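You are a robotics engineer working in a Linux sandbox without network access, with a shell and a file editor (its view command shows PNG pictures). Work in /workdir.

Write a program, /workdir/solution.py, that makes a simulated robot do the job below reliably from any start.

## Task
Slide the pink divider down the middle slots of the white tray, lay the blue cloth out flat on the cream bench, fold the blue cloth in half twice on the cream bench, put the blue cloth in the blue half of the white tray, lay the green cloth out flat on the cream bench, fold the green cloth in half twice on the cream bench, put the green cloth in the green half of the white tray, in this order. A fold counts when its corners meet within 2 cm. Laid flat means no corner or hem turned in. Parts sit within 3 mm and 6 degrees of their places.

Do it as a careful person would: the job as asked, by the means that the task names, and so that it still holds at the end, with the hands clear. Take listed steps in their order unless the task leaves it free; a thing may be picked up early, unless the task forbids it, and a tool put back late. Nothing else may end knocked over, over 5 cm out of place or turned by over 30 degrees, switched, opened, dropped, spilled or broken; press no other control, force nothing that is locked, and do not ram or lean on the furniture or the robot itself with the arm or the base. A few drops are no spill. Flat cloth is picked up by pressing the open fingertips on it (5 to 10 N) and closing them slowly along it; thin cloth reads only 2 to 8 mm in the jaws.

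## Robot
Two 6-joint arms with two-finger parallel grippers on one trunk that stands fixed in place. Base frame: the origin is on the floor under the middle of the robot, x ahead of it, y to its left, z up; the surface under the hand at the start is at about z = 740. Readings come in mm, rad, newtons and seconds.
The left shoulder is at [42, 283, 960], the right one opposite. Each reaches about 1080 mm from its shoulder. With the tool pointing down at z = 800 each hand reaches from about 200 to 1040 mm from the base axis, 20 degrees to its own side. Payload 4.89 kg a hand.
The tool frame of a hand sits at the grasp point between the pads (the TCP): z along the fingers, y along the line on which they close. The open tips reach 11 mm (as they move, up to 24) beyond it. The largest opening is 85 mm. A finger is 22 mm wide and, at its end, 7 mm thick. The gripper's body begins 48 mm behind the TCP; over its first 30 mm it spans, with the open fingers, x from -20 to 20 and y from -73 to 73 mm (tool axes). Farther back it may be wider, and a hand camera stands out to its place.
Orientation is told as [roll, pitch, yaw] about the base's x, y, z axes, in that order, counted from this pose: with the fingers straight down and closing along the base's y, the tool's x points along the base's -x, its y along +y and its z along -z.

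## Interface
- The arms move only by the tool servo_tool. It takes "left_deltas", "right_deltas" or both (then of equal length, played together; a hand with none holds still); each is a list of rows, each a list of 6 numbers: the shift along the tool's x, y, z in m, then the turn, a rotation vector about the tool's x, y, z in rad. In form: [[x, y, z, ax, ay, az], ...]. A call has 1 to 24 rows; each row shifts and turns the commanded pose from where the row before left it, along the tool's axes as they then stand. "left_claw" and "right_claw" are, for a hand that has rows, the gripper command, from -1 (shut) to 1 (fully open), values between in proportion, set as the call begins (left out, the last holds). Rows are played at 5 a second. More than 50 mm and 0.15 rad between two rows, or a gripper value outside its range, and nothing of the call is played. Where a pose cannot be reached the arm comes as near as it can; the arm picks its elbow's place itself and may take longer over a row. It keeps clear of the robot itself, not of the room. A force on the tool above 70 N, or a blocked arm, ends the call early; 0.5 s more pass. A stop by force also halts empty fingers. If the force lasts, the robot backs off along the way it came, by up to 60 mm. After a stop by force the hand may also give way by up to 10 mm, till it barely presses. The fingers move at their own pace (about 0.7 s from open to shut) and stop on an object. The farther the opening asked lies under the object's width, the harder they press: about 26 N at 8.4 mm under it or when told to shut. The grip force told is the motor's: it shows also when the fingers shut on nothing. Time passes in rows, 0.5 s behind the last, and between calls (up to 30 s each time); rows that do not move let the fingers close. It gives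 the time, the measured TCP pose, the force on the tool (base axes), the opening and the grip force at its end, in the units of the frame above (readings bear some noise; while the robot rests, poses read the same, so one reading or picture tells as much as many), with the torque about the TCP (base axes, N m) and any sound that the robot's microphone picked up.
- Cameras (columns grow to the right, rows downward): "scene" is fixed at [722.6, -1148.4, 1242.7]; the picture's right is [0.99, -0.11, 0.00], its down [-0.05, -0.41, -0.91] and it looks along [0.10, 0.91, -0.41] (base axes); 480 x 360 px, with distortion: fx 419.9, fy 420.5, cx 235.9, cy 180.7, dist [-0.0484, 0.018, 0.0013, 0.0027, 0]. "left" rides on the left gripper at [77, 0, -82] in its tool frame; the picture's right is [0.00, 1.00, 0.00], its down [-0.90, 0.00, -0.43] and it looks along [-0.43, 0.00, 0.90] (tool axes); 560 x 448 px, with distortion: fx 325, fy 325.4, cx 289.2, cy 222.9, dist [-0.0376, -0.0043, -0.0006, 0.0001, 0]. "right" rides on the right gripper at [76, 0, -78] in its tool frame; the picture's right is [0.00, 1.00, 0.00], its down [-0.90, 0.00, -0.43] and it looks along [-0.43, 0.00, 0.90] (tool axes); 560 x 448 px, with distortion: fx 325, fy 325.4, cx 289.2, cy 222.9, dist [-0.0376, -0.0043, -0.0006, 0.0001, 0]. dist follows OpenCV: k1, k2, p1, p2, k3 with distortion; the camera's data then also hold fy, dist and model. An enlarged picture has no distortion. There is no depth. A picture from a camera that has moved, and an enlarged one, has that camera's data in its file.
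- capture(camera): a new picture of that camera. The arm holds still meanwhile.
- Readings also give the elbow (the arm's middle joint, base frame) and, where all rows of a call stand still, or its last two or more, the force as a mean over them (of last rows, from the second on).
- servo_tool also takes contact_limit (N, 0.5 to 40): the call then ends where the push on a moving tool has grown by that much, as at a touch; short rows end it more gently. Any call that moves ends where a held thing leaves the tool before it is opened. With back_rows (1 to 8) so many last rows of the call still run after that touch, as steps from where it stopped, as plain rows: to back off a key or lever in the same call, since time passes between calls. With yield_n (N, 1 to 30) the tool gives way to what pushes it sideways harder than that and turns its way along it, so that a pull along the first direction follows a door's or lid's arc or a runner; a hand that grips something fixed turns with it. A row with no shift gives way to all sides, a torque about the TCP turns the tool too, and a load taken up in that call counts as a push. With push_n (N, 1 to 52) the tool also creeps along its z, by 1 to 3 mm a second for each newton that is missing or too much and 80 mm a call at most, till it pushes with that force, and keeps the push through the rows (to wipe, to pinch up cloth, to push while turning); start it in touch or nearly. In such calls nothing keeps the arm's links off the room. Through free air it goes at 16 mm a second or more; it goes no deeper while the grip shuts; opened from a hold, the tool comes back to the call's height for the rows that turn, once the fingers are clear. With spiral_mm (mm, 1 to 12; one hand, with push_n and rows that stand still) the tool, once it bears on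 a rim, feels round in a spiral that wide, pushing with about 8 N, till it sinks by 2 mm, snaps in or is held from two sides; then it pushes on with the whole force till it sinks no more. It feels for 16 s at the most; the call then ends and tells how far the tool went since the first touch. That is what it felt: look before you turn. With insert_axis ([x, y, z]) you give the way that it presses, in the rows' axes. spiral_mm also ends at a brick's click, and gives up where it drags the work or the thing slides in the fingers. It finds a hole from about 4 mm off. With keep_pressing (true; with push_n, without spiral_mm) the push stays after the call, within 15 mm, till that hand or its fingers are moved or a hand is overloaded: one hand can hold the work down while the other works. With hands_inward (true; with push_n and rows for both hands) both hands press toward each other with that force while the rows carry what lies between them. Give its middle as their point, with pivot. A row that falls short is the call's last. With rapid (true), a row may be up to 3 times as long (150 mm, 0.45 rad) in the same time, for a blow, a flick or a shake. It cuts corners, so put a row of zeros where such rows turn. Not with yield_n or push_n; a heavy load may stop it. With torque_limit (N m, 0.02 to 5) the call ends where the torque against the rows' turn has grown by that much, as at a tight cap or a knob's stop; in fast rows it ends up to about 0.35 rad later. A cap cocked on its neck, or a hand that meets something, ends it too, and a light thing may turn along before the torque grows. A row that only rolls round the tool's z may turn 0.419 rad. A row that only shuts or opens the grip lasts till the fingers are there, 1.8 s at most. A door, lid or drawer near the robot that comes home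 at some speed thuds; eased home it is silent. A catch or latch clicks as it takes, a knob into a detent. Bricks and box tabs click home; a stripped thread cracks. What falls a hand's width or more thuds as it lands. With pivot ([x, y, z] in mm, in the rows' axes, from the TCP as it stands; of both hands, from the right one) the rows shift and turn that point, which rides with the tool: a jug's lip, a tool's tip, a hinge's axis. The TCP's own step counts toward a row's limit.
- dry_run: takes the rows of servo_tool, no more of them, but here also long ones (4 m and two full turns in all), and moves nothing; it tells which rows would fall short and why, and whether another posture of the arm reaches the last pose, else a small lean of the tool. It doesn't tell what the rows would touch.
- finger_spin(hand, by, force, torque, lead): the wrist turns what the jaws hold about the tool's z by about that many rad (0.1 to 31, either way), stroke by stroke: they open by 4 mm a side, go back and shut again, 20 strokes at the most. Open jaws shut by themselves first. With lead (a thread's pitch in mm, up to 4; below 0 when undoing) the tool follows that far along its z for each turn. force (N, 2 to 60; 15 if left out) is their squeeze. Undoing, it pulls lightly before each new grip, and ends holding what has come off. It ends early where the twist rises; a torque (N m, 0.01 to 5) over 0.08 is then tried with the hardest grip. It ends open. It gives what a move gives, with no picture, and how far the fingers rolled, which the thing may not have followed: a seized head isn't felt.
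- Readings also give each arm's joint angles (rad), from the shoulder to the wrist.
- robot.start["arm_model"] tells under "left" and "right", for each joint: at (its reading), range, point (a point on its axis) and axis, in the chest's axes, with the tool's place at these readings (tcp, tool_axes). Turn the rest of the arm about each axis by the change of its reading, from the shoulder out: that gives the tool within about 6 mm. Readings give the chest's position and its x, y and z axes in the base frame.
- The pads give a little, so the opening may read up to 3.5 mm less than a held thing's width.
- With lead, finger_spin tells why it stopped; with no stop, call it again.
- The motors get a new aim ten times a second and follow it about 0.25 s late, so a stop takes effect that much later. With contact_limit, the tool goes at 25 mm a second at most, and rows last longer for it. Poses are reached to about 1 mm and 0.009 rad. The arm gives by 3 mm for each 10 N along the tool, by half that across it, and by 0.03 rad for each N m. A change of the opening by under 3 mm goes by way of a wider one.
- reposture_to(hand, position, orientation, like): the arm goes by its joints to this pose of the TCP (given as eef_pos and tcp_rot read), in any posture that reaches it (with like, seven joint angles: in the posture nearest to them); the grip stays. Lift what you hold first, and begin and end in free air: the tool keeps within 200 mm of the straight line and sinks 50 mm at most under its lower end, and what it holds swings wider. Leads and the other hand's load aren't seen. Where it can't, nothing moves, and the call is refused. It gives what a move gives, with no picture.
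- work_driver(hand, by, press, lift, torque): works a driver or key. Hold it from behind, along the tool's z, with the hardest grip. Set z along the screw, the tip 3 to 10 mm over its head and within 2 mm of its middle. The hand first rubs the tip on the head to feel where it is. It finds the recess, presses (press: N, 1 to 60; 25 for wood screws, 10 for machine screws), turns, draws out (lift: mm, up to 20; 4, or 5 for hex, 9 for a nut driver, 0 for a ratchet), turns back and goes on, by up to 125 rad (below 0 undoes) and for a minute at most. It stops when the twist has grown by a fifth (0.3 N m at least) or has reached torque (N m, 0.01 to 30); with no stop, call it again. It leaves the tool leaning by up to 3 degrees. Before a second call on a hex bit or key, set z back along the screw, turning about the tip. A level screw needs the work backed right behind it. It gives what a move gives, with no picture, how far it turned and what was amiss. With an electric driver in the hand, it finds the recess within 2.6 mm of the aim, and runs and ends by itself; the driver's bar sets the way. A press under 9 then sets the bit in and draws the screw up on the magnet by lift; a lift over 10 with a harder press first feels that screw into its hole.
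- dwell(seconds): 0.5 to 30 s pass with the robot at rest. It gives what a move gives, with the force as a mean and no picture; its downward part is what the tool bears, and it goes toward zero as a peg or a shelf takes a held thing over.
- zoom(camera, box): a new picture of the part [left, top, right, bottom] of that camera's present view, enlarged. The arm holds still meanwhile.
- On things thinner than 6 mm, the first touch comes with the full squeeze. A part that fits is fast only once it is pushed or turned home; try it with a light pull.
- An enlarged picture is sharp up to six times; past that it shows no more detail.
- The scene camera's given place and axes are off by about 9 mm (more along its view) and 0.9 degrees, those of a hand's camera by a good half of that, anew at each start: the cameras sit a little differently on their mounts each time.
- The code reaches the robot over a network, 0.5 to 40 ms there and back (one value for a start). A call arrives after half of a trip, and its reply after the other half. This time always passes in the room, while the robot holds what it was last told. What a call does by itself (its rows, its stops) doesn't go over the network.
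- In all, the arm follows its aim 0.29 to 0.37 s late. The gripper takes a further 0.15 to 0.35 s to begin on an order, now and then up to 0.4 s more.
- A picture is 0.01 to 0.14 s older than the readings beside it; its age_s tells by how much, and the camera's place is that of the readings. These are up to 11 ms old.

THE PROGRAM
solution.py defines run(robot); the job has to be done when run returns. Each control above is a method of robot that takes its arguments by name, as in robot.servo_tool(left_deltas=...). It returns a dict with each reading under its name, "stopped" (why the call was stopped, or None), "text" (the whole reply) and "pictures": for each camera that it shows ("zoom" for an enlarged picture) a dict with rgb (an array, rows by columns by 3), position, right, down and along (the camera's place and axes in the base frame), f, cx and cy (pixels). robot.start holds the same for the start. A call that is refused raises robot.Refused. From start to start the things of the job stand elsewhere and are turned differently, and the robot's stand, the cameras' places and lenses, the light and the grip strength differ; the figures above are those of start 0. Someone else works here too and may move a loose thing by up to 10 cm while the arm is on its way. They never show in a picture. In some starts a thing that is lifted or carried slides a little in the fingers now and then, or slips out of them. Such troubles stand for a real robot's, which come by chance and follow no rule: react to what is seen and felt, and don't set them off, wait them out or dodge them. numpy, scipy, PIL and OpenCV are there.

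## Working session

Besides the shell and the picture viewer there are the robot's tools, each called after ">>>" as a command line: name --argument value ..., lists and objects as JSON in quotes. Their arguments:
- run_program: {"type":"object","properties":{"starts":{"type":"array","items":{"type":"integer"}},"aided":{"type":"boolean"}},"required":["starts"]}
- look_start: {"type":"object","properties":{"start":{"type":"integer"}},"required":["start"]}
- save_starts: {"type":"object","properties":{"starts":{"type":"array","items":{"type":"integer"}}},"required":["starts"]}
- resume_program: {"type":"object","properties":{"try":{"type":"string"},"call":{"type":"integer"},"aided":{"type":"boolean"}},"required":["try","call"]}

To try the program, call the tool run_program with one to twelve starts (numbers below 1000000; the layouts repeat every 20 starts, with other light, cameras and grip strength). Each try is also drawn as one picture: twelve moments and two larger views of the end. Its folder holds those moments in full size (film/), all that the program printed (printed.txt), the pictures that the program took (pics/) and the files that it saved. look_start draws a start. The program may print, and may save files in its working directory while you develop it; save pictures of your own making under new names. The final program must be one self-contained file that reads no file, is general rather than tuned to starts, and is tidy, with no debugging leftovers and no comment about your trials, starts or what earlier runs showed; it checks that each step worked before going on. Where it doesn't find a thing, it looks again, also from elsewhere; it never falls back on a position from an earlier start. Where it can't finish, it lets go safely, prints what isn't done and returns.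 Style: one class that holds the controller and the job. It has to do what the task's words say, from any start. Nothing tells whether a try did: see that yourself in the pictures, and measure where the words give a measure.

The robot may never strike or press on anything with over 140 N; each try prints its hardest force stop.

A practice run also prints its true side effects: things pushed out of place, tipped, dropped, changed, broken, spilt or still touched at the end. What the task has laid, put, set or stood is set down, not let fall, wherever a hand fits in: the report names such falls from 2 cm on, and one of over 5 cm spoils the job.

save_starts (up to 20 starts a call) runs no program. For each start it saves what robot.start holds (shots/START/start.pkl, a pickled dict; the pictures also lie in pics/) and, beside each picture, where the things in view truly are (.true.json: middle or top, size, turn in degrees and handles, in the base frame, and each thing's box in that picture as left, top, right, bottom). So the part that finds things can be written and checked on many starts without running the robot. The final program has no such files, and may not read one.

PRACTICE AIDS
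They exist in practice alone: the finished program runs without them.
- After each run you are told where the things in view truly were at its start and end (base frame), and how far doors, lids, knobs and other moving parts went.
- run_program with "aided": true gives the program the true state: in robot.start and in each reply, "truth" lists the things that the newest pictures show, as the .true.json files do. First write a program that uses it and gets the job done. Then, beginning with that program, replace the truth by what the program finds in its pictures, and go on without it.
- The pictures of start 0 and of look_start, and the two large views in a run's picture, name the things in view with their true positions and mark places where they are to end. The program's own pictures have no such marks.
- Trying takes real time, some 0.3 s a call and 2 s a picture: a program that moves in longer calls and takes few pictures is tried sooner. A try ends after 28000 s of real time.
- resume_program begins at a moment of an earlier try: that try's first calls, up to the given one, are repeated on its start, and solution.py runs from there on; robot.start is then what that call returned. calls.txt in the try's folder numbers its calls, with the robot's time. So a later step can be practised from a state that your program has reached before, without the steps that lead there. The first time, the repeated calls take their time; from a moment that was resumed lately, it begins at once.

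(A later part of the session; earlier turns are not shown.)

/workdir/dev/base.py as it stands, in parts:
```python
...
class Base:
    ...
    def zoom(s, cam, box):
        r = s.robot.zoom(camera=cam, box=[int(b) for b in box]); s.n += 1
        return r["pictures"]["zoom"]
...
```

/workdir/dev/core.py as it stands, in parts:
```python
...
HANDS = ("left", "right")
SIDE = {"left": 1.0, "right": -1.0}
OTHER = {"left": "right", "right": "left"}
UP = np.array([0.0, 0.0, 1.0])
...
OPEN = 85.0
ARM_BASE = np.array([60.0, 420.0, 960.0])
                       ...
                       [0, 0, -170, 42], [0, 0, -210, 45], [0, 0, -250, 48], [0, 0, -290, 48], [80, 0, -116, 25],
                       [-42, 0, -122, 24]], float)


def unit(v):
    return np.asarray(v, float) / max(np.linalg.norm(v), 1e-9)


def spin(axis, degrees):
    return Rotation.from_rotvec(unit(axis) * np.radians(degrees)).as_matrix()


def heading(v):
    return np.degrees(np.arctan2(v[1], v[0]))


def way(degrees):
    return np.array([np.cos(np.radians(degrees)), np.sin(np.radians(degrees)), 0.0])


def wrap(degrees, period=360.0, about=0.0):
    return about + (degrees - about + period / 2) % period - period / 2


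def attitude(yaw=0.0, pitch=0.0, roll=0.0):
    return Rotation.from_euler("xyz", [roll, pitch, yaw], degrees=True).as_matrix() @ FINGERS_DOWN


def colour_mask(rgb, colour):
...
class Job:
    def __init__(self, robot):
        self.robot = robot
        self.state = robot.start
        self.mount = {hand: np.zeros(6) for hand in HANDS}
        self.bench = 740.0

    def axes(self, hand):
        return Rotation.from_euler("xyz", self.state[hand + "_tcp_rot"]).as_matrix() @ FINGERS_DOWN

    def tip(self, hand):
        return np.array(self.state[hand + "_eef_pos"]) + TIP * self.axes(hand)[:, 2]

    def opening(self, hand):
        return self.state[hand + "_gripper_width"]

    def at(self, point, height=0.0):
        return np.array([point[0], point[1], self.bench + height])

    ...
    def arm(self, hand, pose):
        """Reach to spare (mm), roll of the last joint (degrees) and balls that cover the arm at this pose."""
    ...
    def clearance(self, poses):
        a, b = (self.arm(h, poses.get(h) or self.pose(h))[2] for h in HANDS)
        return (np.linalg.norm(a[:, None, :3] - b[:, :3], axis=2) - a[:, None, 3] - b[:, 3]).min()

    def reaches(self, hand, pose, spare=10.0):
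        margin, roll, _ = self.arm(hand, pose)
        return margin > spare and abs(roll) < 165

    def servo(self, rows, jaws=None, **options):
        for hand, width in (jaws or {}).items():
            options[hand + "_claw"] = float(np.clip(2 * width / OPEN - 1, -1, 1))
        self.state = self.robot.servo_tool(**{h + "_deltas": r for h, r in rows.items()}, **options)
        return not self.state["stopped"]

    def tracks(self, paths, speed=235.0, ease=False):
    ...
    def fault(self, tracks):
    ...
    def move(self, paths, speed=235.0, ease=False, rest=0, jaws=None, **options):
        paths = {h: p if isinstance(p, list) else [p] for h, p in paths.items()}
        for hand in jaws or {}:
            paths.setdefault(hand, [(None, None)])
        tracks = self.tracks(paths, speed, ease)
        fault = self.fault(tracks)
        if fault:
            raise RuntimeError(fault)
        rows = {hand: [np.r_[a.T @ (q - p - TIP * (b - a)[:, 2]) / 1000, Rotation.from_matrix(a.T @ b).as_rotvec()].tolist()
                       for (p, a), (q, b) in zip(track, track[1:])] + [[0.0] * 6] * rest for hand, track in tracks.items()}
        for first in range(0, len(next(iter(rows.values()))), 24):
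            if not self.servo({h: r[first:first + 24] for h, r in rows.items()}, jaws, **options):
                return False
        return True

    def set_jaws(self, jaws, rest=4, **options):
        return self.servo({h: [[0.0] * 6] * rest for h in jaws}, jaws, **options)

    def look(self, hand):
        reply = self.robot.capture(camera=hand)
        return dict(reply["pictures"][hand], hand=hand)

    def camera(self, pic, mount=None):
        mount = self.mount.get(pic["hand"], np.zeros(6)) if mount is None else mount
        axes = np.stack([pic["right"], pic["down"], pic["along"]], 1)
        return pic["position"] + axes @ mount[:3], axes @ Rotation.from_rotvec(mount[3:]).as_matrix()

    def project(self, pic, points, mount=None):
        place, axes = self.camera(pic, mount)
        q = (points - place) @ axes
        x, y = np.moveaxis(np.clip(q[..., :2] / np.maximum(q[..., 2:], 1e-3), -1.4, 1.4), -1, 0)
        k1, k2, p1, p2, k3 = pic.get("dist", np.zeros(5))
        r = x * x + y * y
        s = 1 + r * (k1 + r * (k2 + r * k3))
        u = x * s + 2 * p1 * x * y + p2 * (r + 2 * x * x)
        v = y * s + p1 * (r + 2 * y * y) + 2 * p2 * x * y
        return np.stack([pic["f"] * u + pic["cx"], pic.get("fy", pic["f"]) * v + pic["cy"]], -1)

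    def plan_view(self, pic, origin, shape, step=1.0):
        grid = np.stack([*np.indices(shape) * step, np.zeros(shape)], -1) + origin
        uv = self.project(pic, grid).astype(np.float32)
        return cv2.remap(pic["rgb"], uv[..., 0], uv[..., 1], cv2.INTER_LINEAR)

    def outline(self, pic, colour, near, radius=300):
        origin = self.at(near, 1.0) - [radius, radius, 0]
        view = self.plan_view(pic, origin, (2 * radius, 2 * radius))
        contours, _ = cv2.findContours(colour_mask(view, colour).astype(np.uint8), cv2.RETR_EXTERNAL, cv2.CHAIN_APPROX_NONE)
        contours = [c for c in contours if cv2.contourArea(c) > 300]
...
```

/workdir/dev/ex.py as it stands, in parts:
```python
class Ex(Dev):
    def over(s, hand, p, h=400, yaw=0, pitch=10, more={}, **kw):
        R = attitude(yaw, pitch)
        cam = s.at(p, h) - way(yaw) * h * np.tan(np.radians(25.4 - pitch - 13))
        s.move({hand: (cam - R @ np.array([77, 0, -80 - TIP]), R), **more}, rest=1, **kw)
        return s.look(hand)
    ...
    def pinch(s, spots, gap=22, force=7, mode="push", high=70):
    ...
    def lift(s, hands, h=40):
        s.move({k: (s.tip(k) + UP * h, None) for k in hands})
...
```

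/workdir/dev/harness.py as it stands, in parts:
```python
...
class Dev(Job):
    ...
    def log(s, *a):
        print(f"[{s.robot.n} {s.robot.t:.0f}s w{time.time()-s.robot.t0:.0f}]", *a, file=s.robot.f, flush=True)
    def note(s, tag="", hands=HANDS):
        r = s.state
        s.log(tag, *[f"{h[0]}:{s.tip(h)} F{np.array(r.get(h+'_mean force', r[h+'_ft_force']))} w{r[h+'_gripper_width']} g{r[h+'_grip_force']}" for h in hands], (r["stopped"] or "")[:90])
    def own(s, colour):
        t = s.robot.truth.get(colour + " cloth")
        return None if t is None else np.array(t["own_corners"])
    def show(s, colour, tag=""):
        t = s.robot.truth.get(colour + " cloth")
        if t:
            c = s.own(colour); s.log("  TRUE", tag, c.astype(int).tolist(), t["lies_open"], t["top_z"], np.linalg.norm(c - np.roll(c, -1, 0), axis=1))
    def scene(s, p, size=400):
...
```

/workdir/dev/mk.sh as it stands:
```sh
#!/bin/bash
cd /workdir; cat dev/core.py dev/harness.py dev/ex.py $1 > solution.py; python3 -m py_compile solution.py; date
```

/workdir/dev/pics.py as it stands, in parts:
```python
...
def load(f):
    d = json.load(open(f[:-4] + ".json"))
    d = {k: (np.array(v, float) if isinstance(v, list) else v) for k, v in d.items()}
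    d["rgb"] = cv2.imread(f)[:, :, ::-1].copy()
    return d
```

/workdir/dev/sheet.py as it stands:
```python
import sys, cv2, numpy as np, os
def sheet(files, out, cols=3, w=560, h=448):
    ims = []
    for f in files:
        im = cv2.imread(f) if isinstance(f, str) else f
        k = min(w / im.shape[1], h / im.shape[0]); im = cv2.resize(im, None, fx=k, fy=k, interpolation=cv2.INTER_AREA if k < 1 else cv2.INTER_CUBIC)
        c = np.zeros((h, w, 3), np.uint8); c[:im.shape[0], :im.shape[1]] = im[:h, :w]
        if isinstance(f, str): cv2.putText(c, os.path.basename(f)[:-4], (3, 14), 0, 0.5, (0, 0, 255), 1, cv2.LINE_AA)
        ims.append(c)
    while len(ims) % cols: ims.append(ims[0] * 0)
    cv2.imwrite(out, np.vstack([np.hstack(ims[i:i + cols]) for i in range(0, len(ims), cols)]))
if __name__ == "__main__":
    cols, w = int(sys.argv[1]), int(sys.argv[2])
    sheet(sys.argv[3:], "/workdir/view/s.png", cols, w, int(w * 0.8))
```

View /workdir/view/s.png

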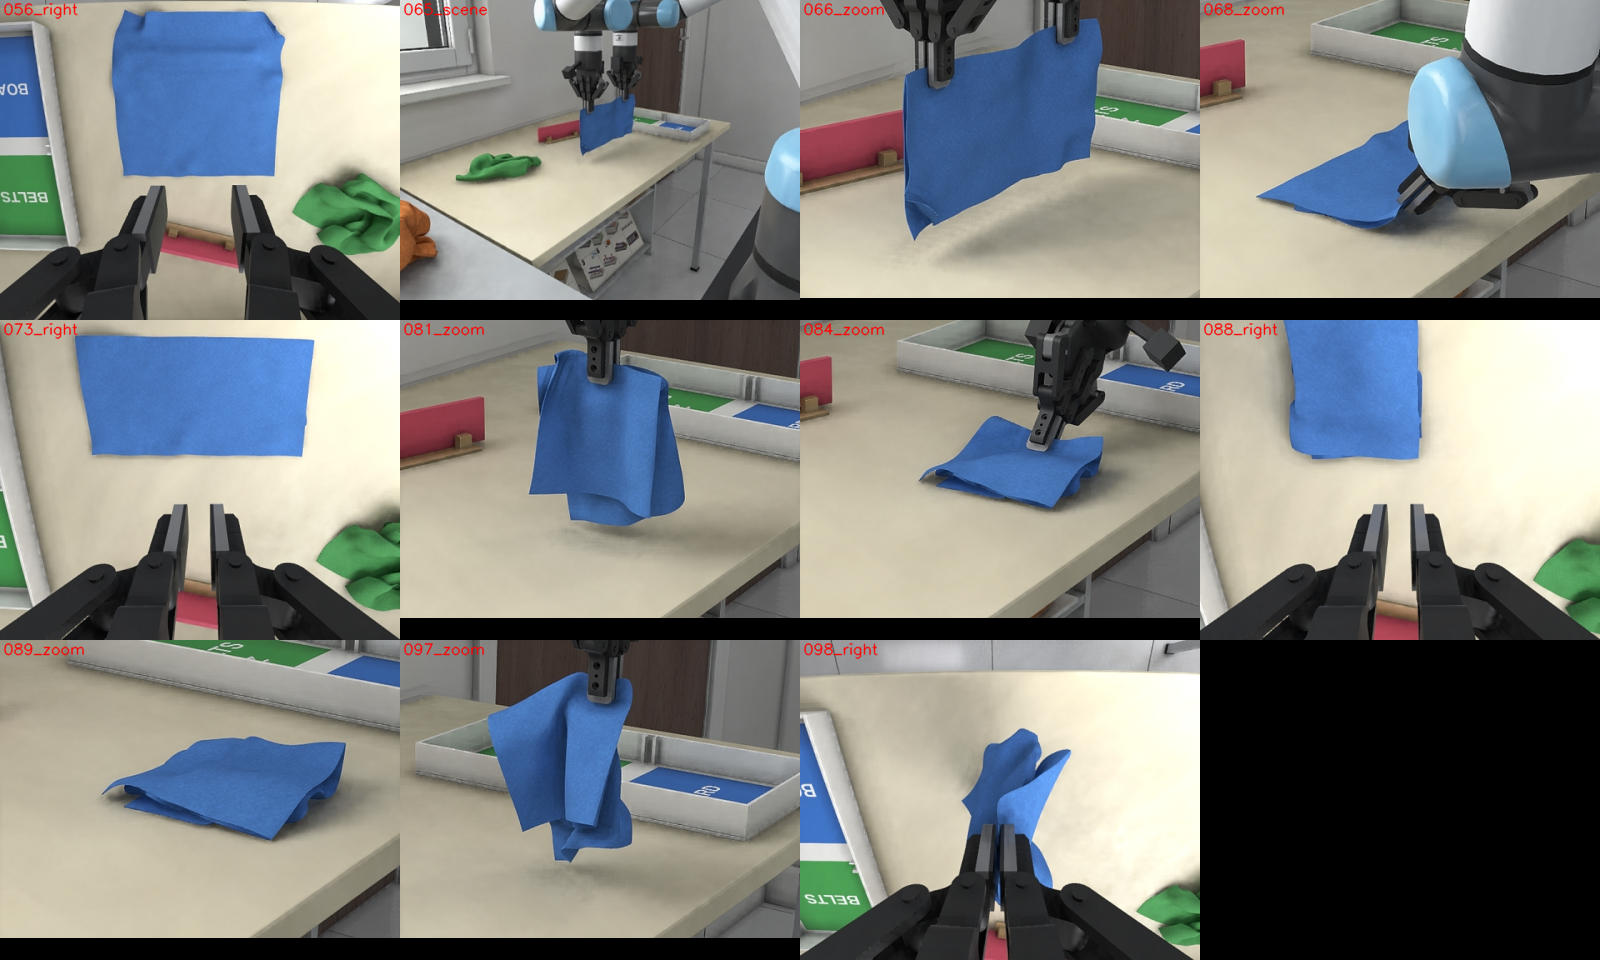

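```bash
cd /workdir && python3 - <<'EOF'
import cv2, numpy as np, sys
sys.path.insert(0,'dev')
from sheet import sheet
a=cv2.imread('runs/013_start16/pics/090_left.png')[160:290,220:380]
b=cv2.imread('runs/015_start16/pics/066_zoom.png')[230:350,110:260]
c=cv2.imread('runs/010_start16/pics/050_right.png')[0:90,320:430]
d=cv2.imread('runs/010_start16/pics/050_right.png')[0:90,140:250]
sheet([a,b,c,d,'runs/010_start16/pics/046_left.png','runs/010_start16/pics/047_right.png'],'view/s.png',3,480,384)
EOF
```

```text
(no output)
```

View /workdir/view/s.png

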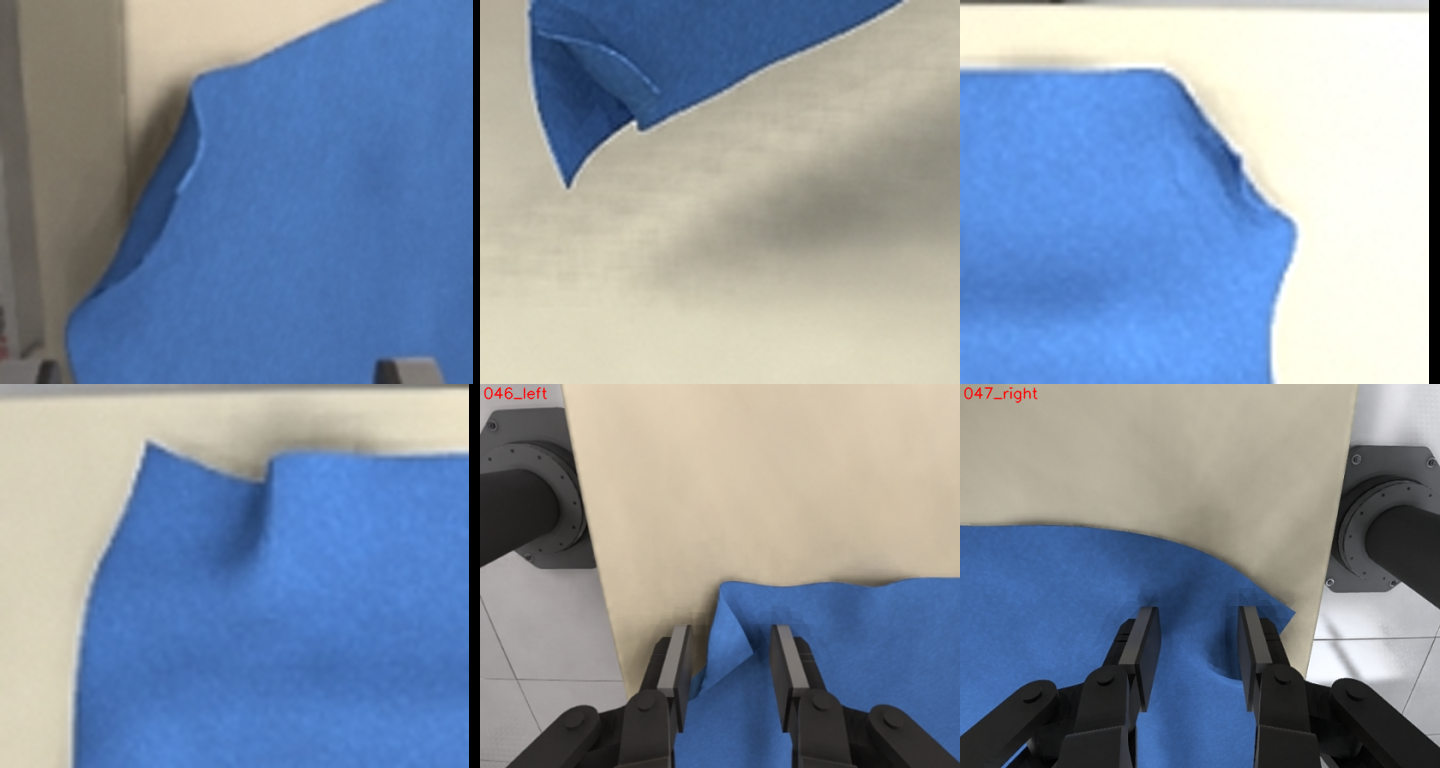

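```bash
cd /workdir && cat > dev/e12.py <<'EOF'
def tilt(R, d, deg):
    return spin(np.cross(UP, d), deg) @ R
def run(robot):
    s = Ex(robot); col = "blue"; k = int(re.search(r"/(\d+)_start", os.getcwd()).group(1)) - 16
    V, flip = [(("B", "D"), True), (("C", "A"), True), (("B", "D"), False)][k]
    s.log(V, flip, time.strftime("%X")); c = s.own(col); C = {"left": c[0] * [1, 1, 0], "right": c[1] * [1, 1, 0]}
    spots = {}
    for h, v in zip(HANDS, V):
        g = SIDE[h]; dg = unit([-1, -g, 0])
        spots[h] = {"A": (C[h] + dg * 30, attitude(-45 * g)), "B": (C[h] + dg * 27, attitude(-135 * g)),
                    "C": (C[h] + dg * 8, tilt(attitude(-45 * g), -dg, 2)), "D": (C[h] + [-10, -g * 27, 0], attitude(0))}[v]
    s.move({h: (s.at(p, 120), R) for h, (p, R) in spots.items()})
    s.pinch(spots, gap=40)
    s.lift(HANDS, 60); s.note("up"); s.show(col); s.look("left"); s.look("right")
    y = {"left": -55 + 95, "right": -55 - 95}
    t = 25
    P = lambda x, z, a: {h: (np.array([x, y[h], 740 + z]), tilt(R, way(180), a)) for h, (p, R) in spots.items()}
    cat = lambda *ps: {h: [p[h] for p in ps] for h in spots}
    x0 = 770 if flip else 480
    s.move(cat(P(600, 200, 10), P(x0, 300, t if flip else 0)), ease=True)
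    s.move({h: (s.tip(h) + [0, SIDE[h] * 45, 0], None) for h in HANDS}, speed=12, contact_limit=2); s.note("taut")
    y = {h: s.tip(h)[1] - 2 * SIDE[h] for h in HANDS}; s.show(col); s.scene([x0, -55, 920], 360)
    if flip:
        s.move(cat(P(760, 250, t), P(530, 30, t), P(500, 10, t)), speed=130); s.show(col)
        s.set_jaws({h: 20 for h in HANDS}, rest=1)
        s.move(cat(P(475, 50, t)), speed=100)
    else:
        s.move(cat(P(490, 250, 0), P(720, 30, 0), P(740, 8, 0)), speed=130); s.show(col)
        s.move(cat(P(736, -0.5, 0)), speed=25)
        s.move({h: (s.tip(h) + [5, SIDE[h] * (5 if v == "B" else 18), 1.5], None) for h, v in zip(HANDS, V)}, jaws={h: 40 for h in HANDS}, speed=30, rest=2); s.note("unpinched")
        s.lift(HANDS, 50)
    s.show(col, "released")
    s.over("right", [610, -50], h=350, more={"left": ([500, 300, 1000], attitude())}); s.show(col, "end")
    s.state = s.robot.dwell(seconds=10); s.show(col, "later")
EOF
dev/mk.sh dev/e12.py
```

```text
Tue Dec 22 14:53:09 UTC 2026
```

>>> resume_program --try "010_start16" --call 41 --aided true

```text
start 16: the program ran to its end; ended at 108 s after 18 calls; force stops 0; side effects: none; picture: runs/016_start16/film.png
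truly, at the start (base frame, mm): pink divider middle [868.0, -56.0, 769.0], turned -105.0 degrees; blue cloth middle [591.0, 192.0, 758.0], its own corners [[541.0, 290.0, 742.0], [538.0, 196.0, 741.0], [584.0, 94.0, 741.0], [669.0, 233.0, 742.0]], 31% lying open; cream bench top [768.0, -76.0, 740.0], turned -90.0 degrees; blue half of the white tray top [582.0, -386.0, 743.0], turned -90.0 degrees; green cloth middle [808.0, 245.0, 755.0], its own corners [[793.0, 214.0, 745.0], [809.0, 119.0, 741.0], [855.0, 172.0, 741.0], [855.0, 357.0, 741.0]], 37% lying open; green half of the white tray top [774.0, -386.0, 743.0], turned -90.0 degrees; white cloth tray middle [678.0, -386.0, 758.0], turned -90.0 degrees
truly, at the end (base frame, mm): pink divider middle [868.0, -56.0, 769.0], turned -105.0 degrees; blue cloth middle [631.0, 62.0, 751.0], its own corners [[524.0, 98.0, 741.0], [712.0, 22.0, 762.0], [629.0, 19.0, 741.0], [689.0, 42.0, 782.0]], 27% lying open; cream bench top [768.0, -76.0, 740.0], turned -90.0 degrees; green cloth middle [808.0, 245.0, 755.0], its own corners [[793.0, 214.0, 745.0], [809.0, 119.0, 741.0], [855.0, 172.0, 741.0], [855.0, 357.0, 741.0]], 37% lying open; green half of the white tray top [774.0, -386.0, 743.0], turned -90.0 degrees; wooden stand middle [868.0, -56.0, 749.0], turned -105.0 degrees; white cloth tray middle [678.0, -386.0, 758.0], turned -90.0 degrees
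```

>>> resume_program --try "010_start16" --call 41 --aided true

```text
start 16: the program ran to its end; ended at 100 s after 18 calls; force stops 0; side effects: none; picture: runs/017_start16/film.png
truly, at the start (base frame, mm): pink divider middle [868.0, -56.0, 769.0], turned -105.0 degrees; blue cloth middle [591.0, 192.0, 758.0], its own corners [[541.0, 290.0, 742.0], [538.0, 196.0, 741.0], [584.0, 94.0, 741.0], [669.0, 233.0, 742.0]], 31% lying open; cream bench top [768.0, -76.0, 740.0], turned -90.0 degrees; blue half of the white tray top [582.0, -386.0, 743.0], turned -90.0 degrees; green cloth middle [808.0, 245.0, 755.0], its own corners [[793.0, 214.0, 745.0], [809.0, 119.0, 741.0], [855.0, 172.0, 741.0], [855.0, 357.0, 741.0]], 37% lying open; green half of the white tray top [774.0, -386.0, 743.0], turned -90.0 degrees; white cloth tray middle [678.0, -386.0, 758.0], turned -90.0 degrees
truly, at the end (base frame, mm): pink divider middle [868.0, -56.0, 769.0], turned -105.0 degrees; blue cloth middle [621.0, -183.0, 751.0], its own corners [[655.0, -159.0, 743.0], [492.0, -190.0, 766.0], [621.0, -291.0, 761.0], [648.0, -96.0, 759.0]], 35% lying open; cream bench top [768.0, -76.0, 740.0], turned -90.0 degrees; green cloth middle [808.0, 245.0, 755.0], its own corners [[793.0, 214.0, 745.0], [809.0, 119.0, 741.0], [855.0, 172.0, 741.0], [855.0, 357.0, 741.0]], 37% lying open; green half of the white tray top [774.0, -386.0, 743.0], turned -90.0 degrees; wooden stand middle [868.0, -56.0, 749.0], turned -105.0 degrees; white cloth tray middle [678.0, -386.0, 758.0], turned -90.0 degrees
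```

>>> resume_program --try "010_start16" --call 41 --aided true

```text
start 16: the program ran to its end; ended at 104 s after 19 calls; force stops 0; side effects: none; picture: runs/018_start16/film.png
truly, at the start (base frame, mm): pink divider middle [868.0, -56.0, 769.0], turned -105.0 degrees; blue cloth middle [591.0, 192.0, 758.0], its own corners [[541.0, 290.0, 742.0], [538.0, 196.0, 741.0], [584.0, 94.0, 741.0], [669.0, 233.0, 742.0]], 31% lying open; cream bench top [768.0, -76.0, 740.0], turned -90.0 degrees; blue half of the white tray top [582.0, -386.0, 743.0], turned -90.0 degrees; green cloth middle [808.0, 245.0, 755.0], its own corners [[793.0, 214.0, 745.0], [809.0, 119.0, 741.0], [855.0, 172.0, 741.0], [855.0, 357.0, 741.0]], 37% lying open; green half of the white tray top [774.0, -386.0, 743.0], turned -90.0 degrees; white cloth tray middle [678.0, -386.0, 758.0], turned -90.0 degrees
truly, at the end (base frame, mm): pink divider middle [868.0, -56.0, 769.0], turned -105.0 degrees; blue cloth middle [574.0, 65.0, 749.0], its own corners [[755.0, 111.0, 750.0], [512.0, 83.0, 741.0], [573.0, 36.0, 741.0], [504.0, 133.0, 753.0]], 35% lying open; cream bench top [768.0, -76.0, 740.0], turned -90.0 degrees; green cloth middle [808.0, 245.0, 755.0], its own corners [[793.0, 214.0, 745.0], [809.0, 119.0, 741.0], [855.0, 172.0, 741.0], [855.0, 357.0, 741.0]], 37% lying open; green half of the white tray top [774.0, -386.0, 743.0], turned -90.0 degrees; wooden stand middle [868.0, -56.0, 749.0], turned -105.0 degrees; white cloth tray middle [678.0, -386.0, 758.0], turned -90.0 degrees
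```

```bash
cd /workdir; for d in runs/01[678]_*; do cut -c1-170 $d/log.txt; done; python3 dev/sheet.py 4 400 $(ls runs/01[678]_*/pics/*.png | grep -v -E "scene|/05[56]_")
```

```text
[0 62s w0] ('B', 'D') True 14:53:24
[4 72s w15] half l:[716.5  60.6 741.4] F[ 1.  -2.5  7.5] w4.4 g5.5 r:[ 725.3 -165.   741.5] F[0.1 1.7 7.4] w4.1 g1.2 
[5 77s w27] pinch l:[716.4  60.7 741.4] F[ 0.5 -1.6  5.7] w4.4 g4.3 r:[ 725.1 -165.2  741.2] F[0.2 1.  5.5] w0.0 g33.9 
[6 79s w32] up l:[715.4  61.9 798. ] F[ 0.1 -0.3  0.2] w1.5 g42.0 r:[ 723.4 -165.1  798.2] F[-0.3 -0.2 -0.6] w0.0 g33.7 
[6 79s w32]   TRUE  [[732, 78, 802], [748, -174, 744], [479, -188, 741], [501, 60, 760]] 0.9 803.0 [259.1 269.4 249.7 235.5]
[10 86s w54] taut l:[ 769.5   85.9 1040.5] F[-0.7  0.3  0.6] w1.5 g42.4 r:[ 771.2 -195.1 1040.3] F[ 0.8 -0.1 -0.3] w0.0 g34.2 
[10 86s w54]   TRUE  [[783, 103, 1051], [781, 32, 805], [650, 23, 741], [818, 68, 824]] 0.17 1051.0 [256.  146.1 192.7 232.3]
[13 90s w72]   TRUE  [[513, 102, 762], [711, 22, 762], [629, 19, 741], [690, 42, 783]] 0.26 783.0 [213.6  84.7  77.5 188.1]
[15 93s w81]   TRUE released [[523, 98, 741], [712, 22, 762], [629, 19, 741], [689, 42, 782]] 0.27 782.0 [204.8  85.7  76.2 179.9]
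[17 97s w86]   TRUE end [[524, 98, 741], [712, 22, 762], [629, 19, 741], [689, 42, 782]] 0.27 782.0 [203.9  85.7  76.2 179. ]
[18 108s w92]   TRUE later [[524, 98, 741], [712, 22, 762], [629, 19, 741], [689, 42, 782]] 0.27 782.0 [203.9  85.7  76.2 179. ]
[0 62s w0] ('C', 'A') True 14:55:22
[4 71s w12] half l:[729.6  73.3 741.2] F[-0.1 -2.   7. ] w4.0 g2.2 r:[ 713.3 -169.6  741.4] F[0.5 1.9 7. ] w3.8 g1.9 
[5 72s w16] pinch l:[729.7  73.3 741.1] F[-0.8 -2.7  7.7] w1.3 g42.2 r:[ 713.3 -169.1  741.4] F[-0.3  2.5  8. ] w1.6 g42.1 
[6 73s w22] up l:[729.4  74.8 796.9] F[ 0.2 -0.8  0.4] w0.6 g42.0 r:[ 712.1 -169.7  797.8] F[ 0.   1.8 -0.9] w1.6 g42.0 
[6 73s w22]   TRUE  [[729, 72, 793], [716, -173, 787], [484, -175, 741], [513, 66, 760]] 0.9 808.0 [245.4 236.5 243.5 218.6]
[10 80s w42] taut l:[614.2  86.5 941.5] F[ 0.4 -0.5  0.8] w0.1 g33.4 r:[ 613.3 -197.   942.7] F[-0.9 -0.1  0. ] w1.6 g41.4 
[10 80s w42]   TRUE  [[671, -78, 743], [619, -200, 933], [508, -229, 741], [570, -10, 760]] 0.5 956.0 [231.7 223.7 228.4 122.9]
[13 85s w60]   TRUE  [[655, -159, 742], [509, -204, 751], [621, -291, 761], [646, -98, 759]] 0.34 780.0 [153.  142.2 194.6  64. ]
[15 87s w67]   TRUE released [[655, -159, 743], [492, -190, 766], [621, -291, 761], [648, -96, 759]] 0.35 779.0 [167.5 163.9 196.9  65.4]
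[17 90s w70]   TRUE end [[655, -159, 743], [492, -190, 766], [621, -291, 761], [648, -96, 759]] 0.35 779.0 [167.5 163.9 196.9  65.4]
[18 100s w75]   TRUE later [[655, -159, 743], [492, -190, 766], [621, -291, 761], [648, -96, 759]] 0.35 779.0 [167.5 163.9 196.9  65.4]
[0 62s w0] ('B', 'D') False 14:57:05
[4 72s w16] half l:[715.8  59.4 741.4] F[-0.2 -1.4  7. ] w3.6 g2.9 r:[ 724.3 -164.8  741.4] F[0.2 1.6 7. ] w2.2 g2.1 
[5 73s w21] pinch l:[715.8  59.5 741.4] F[ 0.5 -3.   5.7] w1.7 g41.8 r:[ 724.3 -164.2  741.2] F[0.2 2.3 8. ] w0.0 g34.1 
[6 74s w26] up l:[715.8  61.8 764.8] F[ 0.6 -0.2 -0.8] w1.7 g42.1 r:[ 723.7 -166.1  763.9] F[-0.7  0.  -0.9] w0.0 g33.9 stopped in row 2 (right hand): the held thing left
[6 74s w26]   TRUE  [[733, 78, 776], [744, -172, 744], [481, -188, 741], [502, 61, 760]] 0.9 776.0 [252.3 263.5 250.6 232.2]
[10 82s w51] taut l:[ 478.3   86.1 1039. ] F[-0.5  0.8 -0.3] w1.7 g41.8 r:[ 477.8 -195.5 1038.8] F[-0.1  0.1  0.6] w0.0 g33.8 
[10 82s w51]   TRUE  [[495, 103, 1051], [446, 79, 817], [526, 30, 741], [440, 116, 838]] 0.15 1051.0 [240.3 120.7 155.6 220.4]
[13 85s w70]   TRUE  [[755, 102, 761], [507, 86, 744], [573, 36, 741], [510, 133, 756]] 0.35 773.0 [249.1  82.9 116.6 247. ]
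[15 88s w83] unpinched l:[741.3  88.7 740.1] F[-0.1 -0.6  3.2] w39.7 g0.4 r:[ 741.9 -211.8  740.7] F[ 0.2 -0.3 -0.1] w40.1 g0.1 
[16 90s w86]   TRUE released [[755, 111, 750], [512, 83, 741], [573, 36, 741], [504, 133, 753]] 0.35 767.0 [244.8  77.  119.6 252. ]
[18 94s w92]   TRUE end [[755, 111, 750], [512, 83, 741], [573, 36, 741], [504, 133, 753]] 0.35 767.0 [244.8  77.  119.6 252. ]
[19 104s w98]   TRUE later [[755, 111, 750], [512, 83, 741], [573, 36, 741], [504, 133, 753]] 0.35 767.0 [244.8  77.  119.6 252. ]
```

View /workdir/view/s.png

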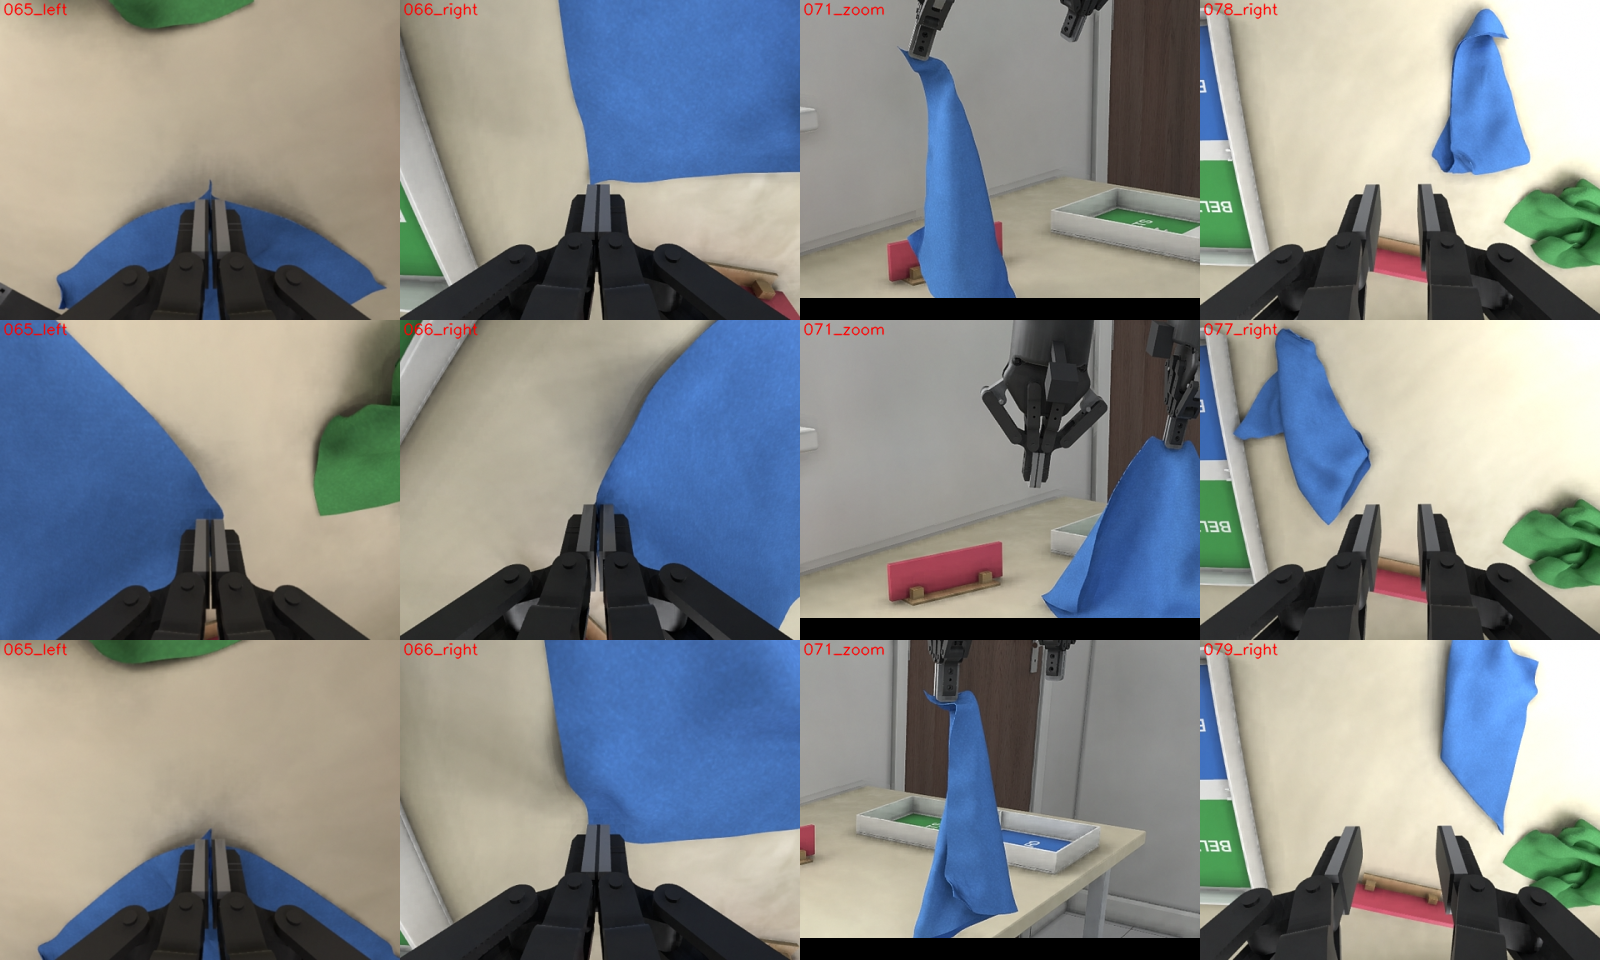

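```bash
cd /workdir && mkdir -p old && cp dev/core.py old/core0.py && python3 - <<'EOF'
src = open('dev/core.py').read()
src = src[:src.index("    def look(self, hand):")]
src = src.replace('''[-42, 0, -122, 24]], float)
''', '''[-42, 0, -122, 24]], float)
CAMERA = np.array([77.0, 0.0, -104.0])
MAP_ORIGIN, MAP_SHAPE = np.array([250.0, -750.0]), (900, 1500)
TRAY_HALF, TRAY_FLOOR, TRAY_WALL = np.array([190.0, 94.0]), 3.0, 33.0
DIVIDER_HALF = np.array([89.0, 4.0, 25.0])
BOX = np.array([[x, y, z] for x in (-1, 1) for y in (-1, 1) for z in (-1, 1)], float)
''')
src = src.replace('''            if not self.servo({h: r[first:first + 24] for h, r in rows.items()}, jaws, **options):
                return False
        return True
''', '''            if not self.servo({h: r[first:first + 24] for h, r in rows.items()}, jaws, **options):
                return False
            if "out of reach" in self.state["text"]:
                raise RuntimeError("a hand fell short of its aim")
        return True

    def routes(self, goals):
        """Paths to these poses that stay above the things on the bench and within the roll of the wrists."""
        paths = {}
        for hand, (point, axes) in goals.items():
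            start, before = self.pose(hand)
            first, last = (np.r_[p[:2], max(p[2], self.bench + 75)] for p in (start, point))
            middle = before @ Rotation.from_rotvec(Rotation.from_matrix(before.T @ axes).as_rotvec() / 2).as_matrix()
            rolls = [self.arm(hand, pose)[1] for pose in ((first, before), ((first + last) / 2, middle), (last, axes))]
            if abs(wrap(rolls[1] - (rolls[0] + rolls[2]) / 2)) > 90:
                middle = middle @ spin(UP, 180)
            paths[hand] = [(first, before), ((first + last) / 2, middle), (last, axes), (point, axes)]
        return paths

    def parked(self, hand):
        return self.at([400, 430 * SIDE[hand]], 230), attitude()

    def travel(self, goals, **options):
        """Go to these poses; a free hand that is in the way steps aside first."""
        for hand in set(HANDS) - set(goals) - set(self.held):
            if self.fault(self.tracks(self.routes(goals))) or self.clearance(goals) < 60:
                self.move(self.routes({hand: self.parked(hand)}))
        return self.move(self.routes(goals), **options)

    def settle(self, hand, pose):
        for _ in range(3):
            turn = Rotation.from_matrix(self.axes(hand).T @ pose[1]).magnitude()
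            if np.linalg.norm(self.tip(hand) - pose[0]) < 0.3 and turn < 0.0025:
                break
            self.move({hand: pose}, rest=1)
''')
src = src.replace('''        self.bench = 740.0
''', '''        self.bench = 740.0
        self.tray = None
        self.held = {}
''')
open('dev/core.py','w').write(src)
EOF
cat > dev/see.py <<'EOF'
    def look(self, hand):
        pic = self.robot.capture(camera=hand)["pictures"][hand]
        other = OTHER[hand]
        return dict(pic, hand=hand, opening=self.opening(hand), balls=self.arm(other, self.pose(other))[2])

    def vantage(self, hand, point, distance, yaw=0.0, lean=0.0):
        """A pose whose camera sees the point clear of the fingers, leaning toward the arm's base as far as needed."""
        point = self.at(point)
        hinge = np.cross(UP, ARM_BASE * [1, SIDE[hand], 1] - point)
        for tilt in np.arange(lean, 60, 5):
            axes = spin(hinge, tilt) @ attitude(yaw, 10)
            pose = point + distance * spin(hinge, tilt) @ UP - axes @ CAMERA, axes
            if self.reaches(hand, pose, 25):
                return pose
        raise RuntimeError(f"the {hand} camera cannot be brought there")

    def watch(self, hand, point, distance=420, yaw=0.0, lean=0.0):
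        goals = {h: self.parked(h) for h in HANDS if h not in self.held}
        goals[hand] = self.vantage(hand, point, distance, yaw, lean)
        if self.fault(self.tracks(self.routes(goals))):
            goals = {hand: goals[hand]}
        self.travel(goals, rest=2, jaws={} if hand in self.held else {hand: OPEN})
        return self.look(hand)

    def camera(self, pic, mount=None):
        mount = self.mount[pic["hand"]] if mount is None else mount
        axes = np.stack([pic["right"], pic["down"], pic["along"]], 1)
        return pic["position"] + axes @ mount[:3], axes @ Rotation.from_rotvec(mount[3:]).as_matrix()

    def project(self, pic, points, mount=None):
        place, axes = self.camera(pic, mount)
        q = (points - place) @ axes
        x, y = np.moveaxis(np.clip(q[..., :2] / np.maximum(q[..., 2:], 1e-3), -1.4, 1.4), -1, 0)
        k1, k2, p1, p2, k3 = pic["dist"]
        r = x * x + y * y
        s = 1 + r * (k1 + r * (k2 + r * k3))
        u = x * s + 2 * p1 * x * y + p2 * (r + 2 * x * x)
        v = y * s + p1 * (r + 2 * y * y) + 2 * p2 * x * y
        return np.stack([pic["f"] * u + pic["cx"], pic["fy"] * v + pic["cy"]], -1)

    def in_sight(self, pic, points):
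        """Which points are within the picture and hidden neither by its own fingers nor by the other arm."""
        u, v = self.project(pic, points).T
        rows, columns = pic["rgb"].shape[:2]
        fingers = (v > pic["cy"] + 22) & (np.abs(u - pic["cx"]) > 1.3 * pic["opening"] - 20)
        place = self.camera(pic)[0]
        rays = (points - place) / np.linalg.norm(points - place, axis=1, keepdims=True)
        balls = pic["balls"][:, :3] - place
        misses = (balls ** 2).sum(1) - np.maximum(rays @ balls.T, 0) ** 2 > (pic["balls"][:, 3] + 4) ** 2
        return (u > 4) & (u < columns - 5) & (v > 4) & (v < rows - 5) & ~fingers & misses.all(1)

    def plan_view(self, pic, height=1.0, step=1):
        """The picture as a map of the plane this high above the bench, rows along x and columns along y."""
        x, y = np.mgrid[:MAP_SHAPE[0]:step, :MAP_SHAPE[1]:step]
        uv = self.project(pic, np.stack([x, y, 0 * x], -1) + self.at(MAP_ORIGIN, height)).astype(np.float32)
        return cv2.remap(pic["rgb"], uv[..., 0], uv[..., 1], cv2.INTER_LINEAR)

    def blobs(self, mask, step=1, least=500):
        contours = cv2.findContours(mask.astype(np.uint8), cv2.RETR_EXTERNAL, cv2.CHAIN_APPROX_NONE)[0]
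        rings = [(c[:, 0, ::-1] * step + MAP_ORIGIN).astype(np.float32) for c in contours]
        return sorted((r for r in rings if cv2.contourArea(r) > least), key=cv2.contourArea, reverse=True)

    def search(self, near=None):
        """Pictures from one place after another, beginning where the thing was last seen."""
        spots = [(720, -280, 0), (720, 220, 0), (700, -30, 60), (800, -450, 40), (800, 400, -40), (520, -250, 0), (520, 250, 0)]
        for x, y, yaw in ([] if near is None else [(*near[:2], 0)]) + spots:
            free = [h for h in HANDS if h not in self.held] or HANDS
            try:
                yield self.watch(max(free, key=lambda h: SIDE[h] * y), (x, y), 470, yaw)
            except RuntimeError:
                continue

    def tray_axes(self):
        return spin(UP, self.tray[3])

    def spot_tray(self, pic):
        """Rough tray (x, y, z, heading, patch offset, patch half sizes) from its blue and green floor patches."""
        view = self.plan_view(pic, TRAY_FLOOR, 2)
        patches = {}
        for colour in ("blue", "green"):
            boxes = [(cv2.minAreaRect(r), cv2.contourArea(r)) for r in self.blobs(colour_mask(view, colour), 2, 14000)]
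            patches[colour] = [box for box, area in boxes if area > 0.88 * np.prod(box[1]) and max(box[1]) < 185]
        for blue in patches["blue"]:
            for green in patches["green"]:
                between = np.subtract(green[0], blue[0])
                if 165 < np.linalg.norm(between) < 220:
                    return np.r_[blue[0] + between / 2, self.bench + TRAY_FLOOR, wrap(green[2], 90, heading(between)), 97, 80, 80]
        return None

    def patch_rims(self, tray):
        """Points along the rims of both floor patches, with their outward normals."""
        offset, a, b = tray[4:]
        run = np.linspace(-0.9, 0.9, 15)
        rims = [(c + s * a, k * b, s, 0) for c in (-offset, offset) for s in (-1, 1) for k in run]
        rims += [(c + k * a, s * b, 0, s) for c in (-offset, offset) for s in (-1, 1) for k in run]
        axes = spin(UP, tray[3])[:, :2]
        return np.array(rims)[:, :2] @ axes.T + tray[:3], np.array(rims)[:, 2:] @ axes.T

    def patch_edges(self, pic, tray, span):
        """Where the picture shows the rims within so many pixels: places, normals and which of them count."""
        points, outward = self.patch_rims(tray)
        uv = self.project(pic, points)
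        normals = (self.project(pic, points + np.cross(UP, outward)) - uv)[:, ::-1] * [1, -1]
        normals *= np.sign((normals * (self.project(pic, points + outward) - uv)).sum(1, keepdims=True))
        normals /= np.linalg.norm(normals, axis=1, keepdims=True) + 1e-9
        sight = self.camera(pic)[0] - points
        floor, rim = ((points + sight * h / sight[:, 2:] - tray[:3]) @ spin(UP, tray[3]) for h in (0, TRAY_WALL + 2))
        good = (np.abs(rim[:, :2]) < TRAY_HALF - 7).all(1) & self.in_sight(pic, points)
        if "divider" in self.done:
            good &= (1.6 * rim[:, 0] - 0.6 * floor[:, 0]) * np.sign(floor[:, 0]) > 8
        if "blue" in self.done:
            good &= floor[:, 0] > 0
        steps = np.arange(-span, span + 0.01, 0.25)
        probes = uv[:, None] + steps[:, None] * normals[:, None]
        red = cv2.GaussianBlur(pic["rgb"][..., 0].astype(np.float32), (0, 0), 1.0)
        slope = 4 * np.gradient(map_coordinates(red, [probes[..., 1], probes[..., 0]], order=3, mode="nearest"), axis=1)
        best = np.clip(slope.argmax(1), 1, len(steps) - 2)
        before, peak, after = (slope[np.arange(len(best)), best + k] for k in (-1, 0, 1))
        shift = 0.5 * (before - after) / (before - 2 * peak + after - 1e-9)
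        return uv + (steps[best] + shift / 4)[:, None] * normals, normals, good & (peak > 8) & (np.abs(shift) < 1)

    def fit_tray(self, pics, tray, calibrate=False):
        """Fit the tray to the pictures, and with calibrate also the camera mounts. Tells whether it fits well."""
        free = np.arange(19) if calibrate else np.array([0, 1, 3])
        scale = np.r_[np.ones(7), np.tile([5, 5, 5, 0.01, 0.01, 0.01], 2)]
        state = np.r_[tray, self.mount["left"], self.mount["right"]]

        def errors(values):
            state[free] = values
            points = self.patch_rims(state[:7])[0]
            self.mount = {"left": state[7:13].copy(), "right": state[13:].copy()}
            misses = [((self.project(pic, points) - uv) * normals).sum(1)[good] for pic, (uv, normals, good) in zip(pics, edges)]
            return np.concatenate(misses + [0.3 * state[7:] / scale[7:]])

        for span in (14, 6, 3):
            edges = [self.patch_edges(pic, state[:7], span) for pic in pics]
            left = errors(least_squares(errors, state[free], loss="soft_l1", f_scale=0.3, x_scale=scale[free]).x)[:-12]
        if len(left) < 25 or np.percentile(np.abs(left), 75) > (0.7 if calibrate else 1.5):
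            return False
        self.tray = state[:7].copy()
        return True

    def calibrate(self):
        """Find the tray and learn from it how the hand cameras sit and how high the bench is."""
        for pic in self.search():
            tray = self.spot_tray(pic)
            if tray is None:
                continue
            near = "left" if tray[1] > 0 else "right"
            along = wrap(tray[3] + 90, 180, -60 * SIDE[near])
            views = [(OTHER[near], 400, 80 * SIDE[near], 25), (OTHER[near], 300, 0, 30), (OTHER[near], 330, 130 * SIDE[near], 30),
                     (near, 330, 70 * SIDE[near], 25), (near, 230, 0, -15), (near, 270, along, 0)]
            pics = [pic]
            for hand, *view in views:
                try:
                    pics.append(self.watch(hand, tray, *view))
                except RuntimeError:
                    continue
            if self.fit_tray(pics, tray, calibrate=True):
                self.bench = self.tray[2] - TRAY_FLOOR
                return
            self.mount = {hand: np.zeros(6) for hand in HANDS}
        raise RuntimeError("the tray was not found")

EOF
sed -i 's/        self.held = {}/        self.held = {}\n        self.done = []/' dev/core.py
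cat > dev/mk.sh <<'EOF'
#!/bin/bash
cd /workdir; cat dev/core.py dev/see.py $(ls dev/div.py dev/cloth.py 2>/dev/null) dev/harness.py $1 > solution.py; python3 -m py_compile solution.py; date
EOF
cat > dev/f1.py <<'EOF'
def run(robot):
    s = Dev(robot)
    s.watch("left", (720, 220), 470)
    s.calibrate()
    with np.printoptions(precision=2): s.log(s.tray, *[(m[:3], np.degrees(m[3:])) for m in s.mount.values()])
    d = s.robot.truth["pink divider"]; s.log(d)
    s.watch("right", d["centre"], 300, wrap(d["yaw"] + 90, 180), 0)
    s.watch("right", d["centre"], 280, wrap(d["yaw"] + 90, 180), 35)
    if s.no % 20 == 0:
        s.watch("right", [678, -470], 170, 90, 0); s.robot.zoom(camera="right", box=[220, 60, 360, 172])
EOF
dev/mk.sh dev/f1.py
cat > dev/fake.py <<'EOF'
import numpy as np, pickle
from scipy.spatial.transform import Rotation
FD = np.diag([-1., 1, -1])
class Fake:
    class Refused(Exception): pass
    def __init__(s, n=0):
        s.start = pickle.load(open(f"/workdir/shots/{n}/start.pkl", "rb")); s.st = dict(s.start, text="", stopped=None); s.t = 0
    def servo_tool(s, **k):
        st = dict(s.st)
        for h in ("left", "right"):
            if h + "_deltas" not in k: continue
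            p = np.array(st[h + "_eef_pos"], float); R = Rotation.from_euler("xyz", st[h + "_tcp_rot"]).as_matrix() @ FD
            for r in k[h + "_deltas"]:
                assert np.linalg.norm(r[:3]) <= .05 and np.linalg.norm(r[3:]) <= .15, r
                p = p + R @ r[:3] * 1000; R = R @ Rotation.from_rotvec(r[3:]).as_matrix()
            st[h + "_eef_pos"] = p; st[h + "_tcp_rot"] = Rotation.from_matrix(R @ FD).as_euler("xyz"); n = len(k[h + "_deltas"])
            if h + "_claw" in k: st[h + "_gripper_width"] = max(1.6, (k[h + "_claw"] + 1) * 42.5)
        s.t += n * .2 + .5; st["time_s"] = s.t; s.st = st
        return st
    def capture(s, camera): return dict(s.st, pictures=s.start["pictures"])
EOF
python3 - <<'EOF'
import sys; sys.path.insert(0,'/workdir/dev'); sys.path.insert(0,'/workdir')
from fake import Fake
import solution as S, numpy as np
np.set_printoptions(precision=0, suppress=True)
j=S.Job(Fake())
t=(678,-386)
for h,p,*v in [("left",(720,220),470),("right",(720,-280),470),("left",t,400,-80,25),("left",t,300,0,30),("left",t,330,-130,30),("right",t,330,-70,25),("right",t,230,0,-15),("right",t,270,90,0),("right",(900,0),300,30,0)]:
    try: j.watch(h,p,*v); print(h,v,j.tip(h),np.degrees(j.state[h+"_tcp_rot"]),round(j.robot.t,1), np.array(j.arm(h,j.pose(h))[:2]))
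    except RuntimeError as e: print(h,v,e)
EOF
```

```text
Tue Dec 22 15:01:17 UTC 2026
left [470] [ 748.  229. 1098.] [-1.  5. -0.] 2.3 [69.  4.]
right [470] [ 778. -280. 1094.] [ 0. 10.  0.] 5.2 [32. -1.]
left [400, -80, 25] [ 597. -325. 1012.] [ 14. -17. -81.] 9.5 [ 50. -32.]
left [300, 0, 30] [ 677. -309.  917.] [-24.  -9.  -0.] 12.4 [51. 39.]
left [330, -130, 30] [ 575. -344.  932.] [  29.    3. -127.] 16.5 [ 95. -79.]
right [330, -70, 25] [ 606. -445.  941.] [ 24.   2. -67.] 20.8 [206. -45.]
right [230, 0, -15] [ 763. -384.  835.] [-1. 25. -0.] 23.7 [84.  5.]
right [270, 90, 0] [ 678. -328.  894.] [ 0. 10. 90.] 26.8 [261.  89.]
right [300, 30, 0] [876.  -8. 931.] [ -2. -15.  30.] 29.5 [51. 11.]
```

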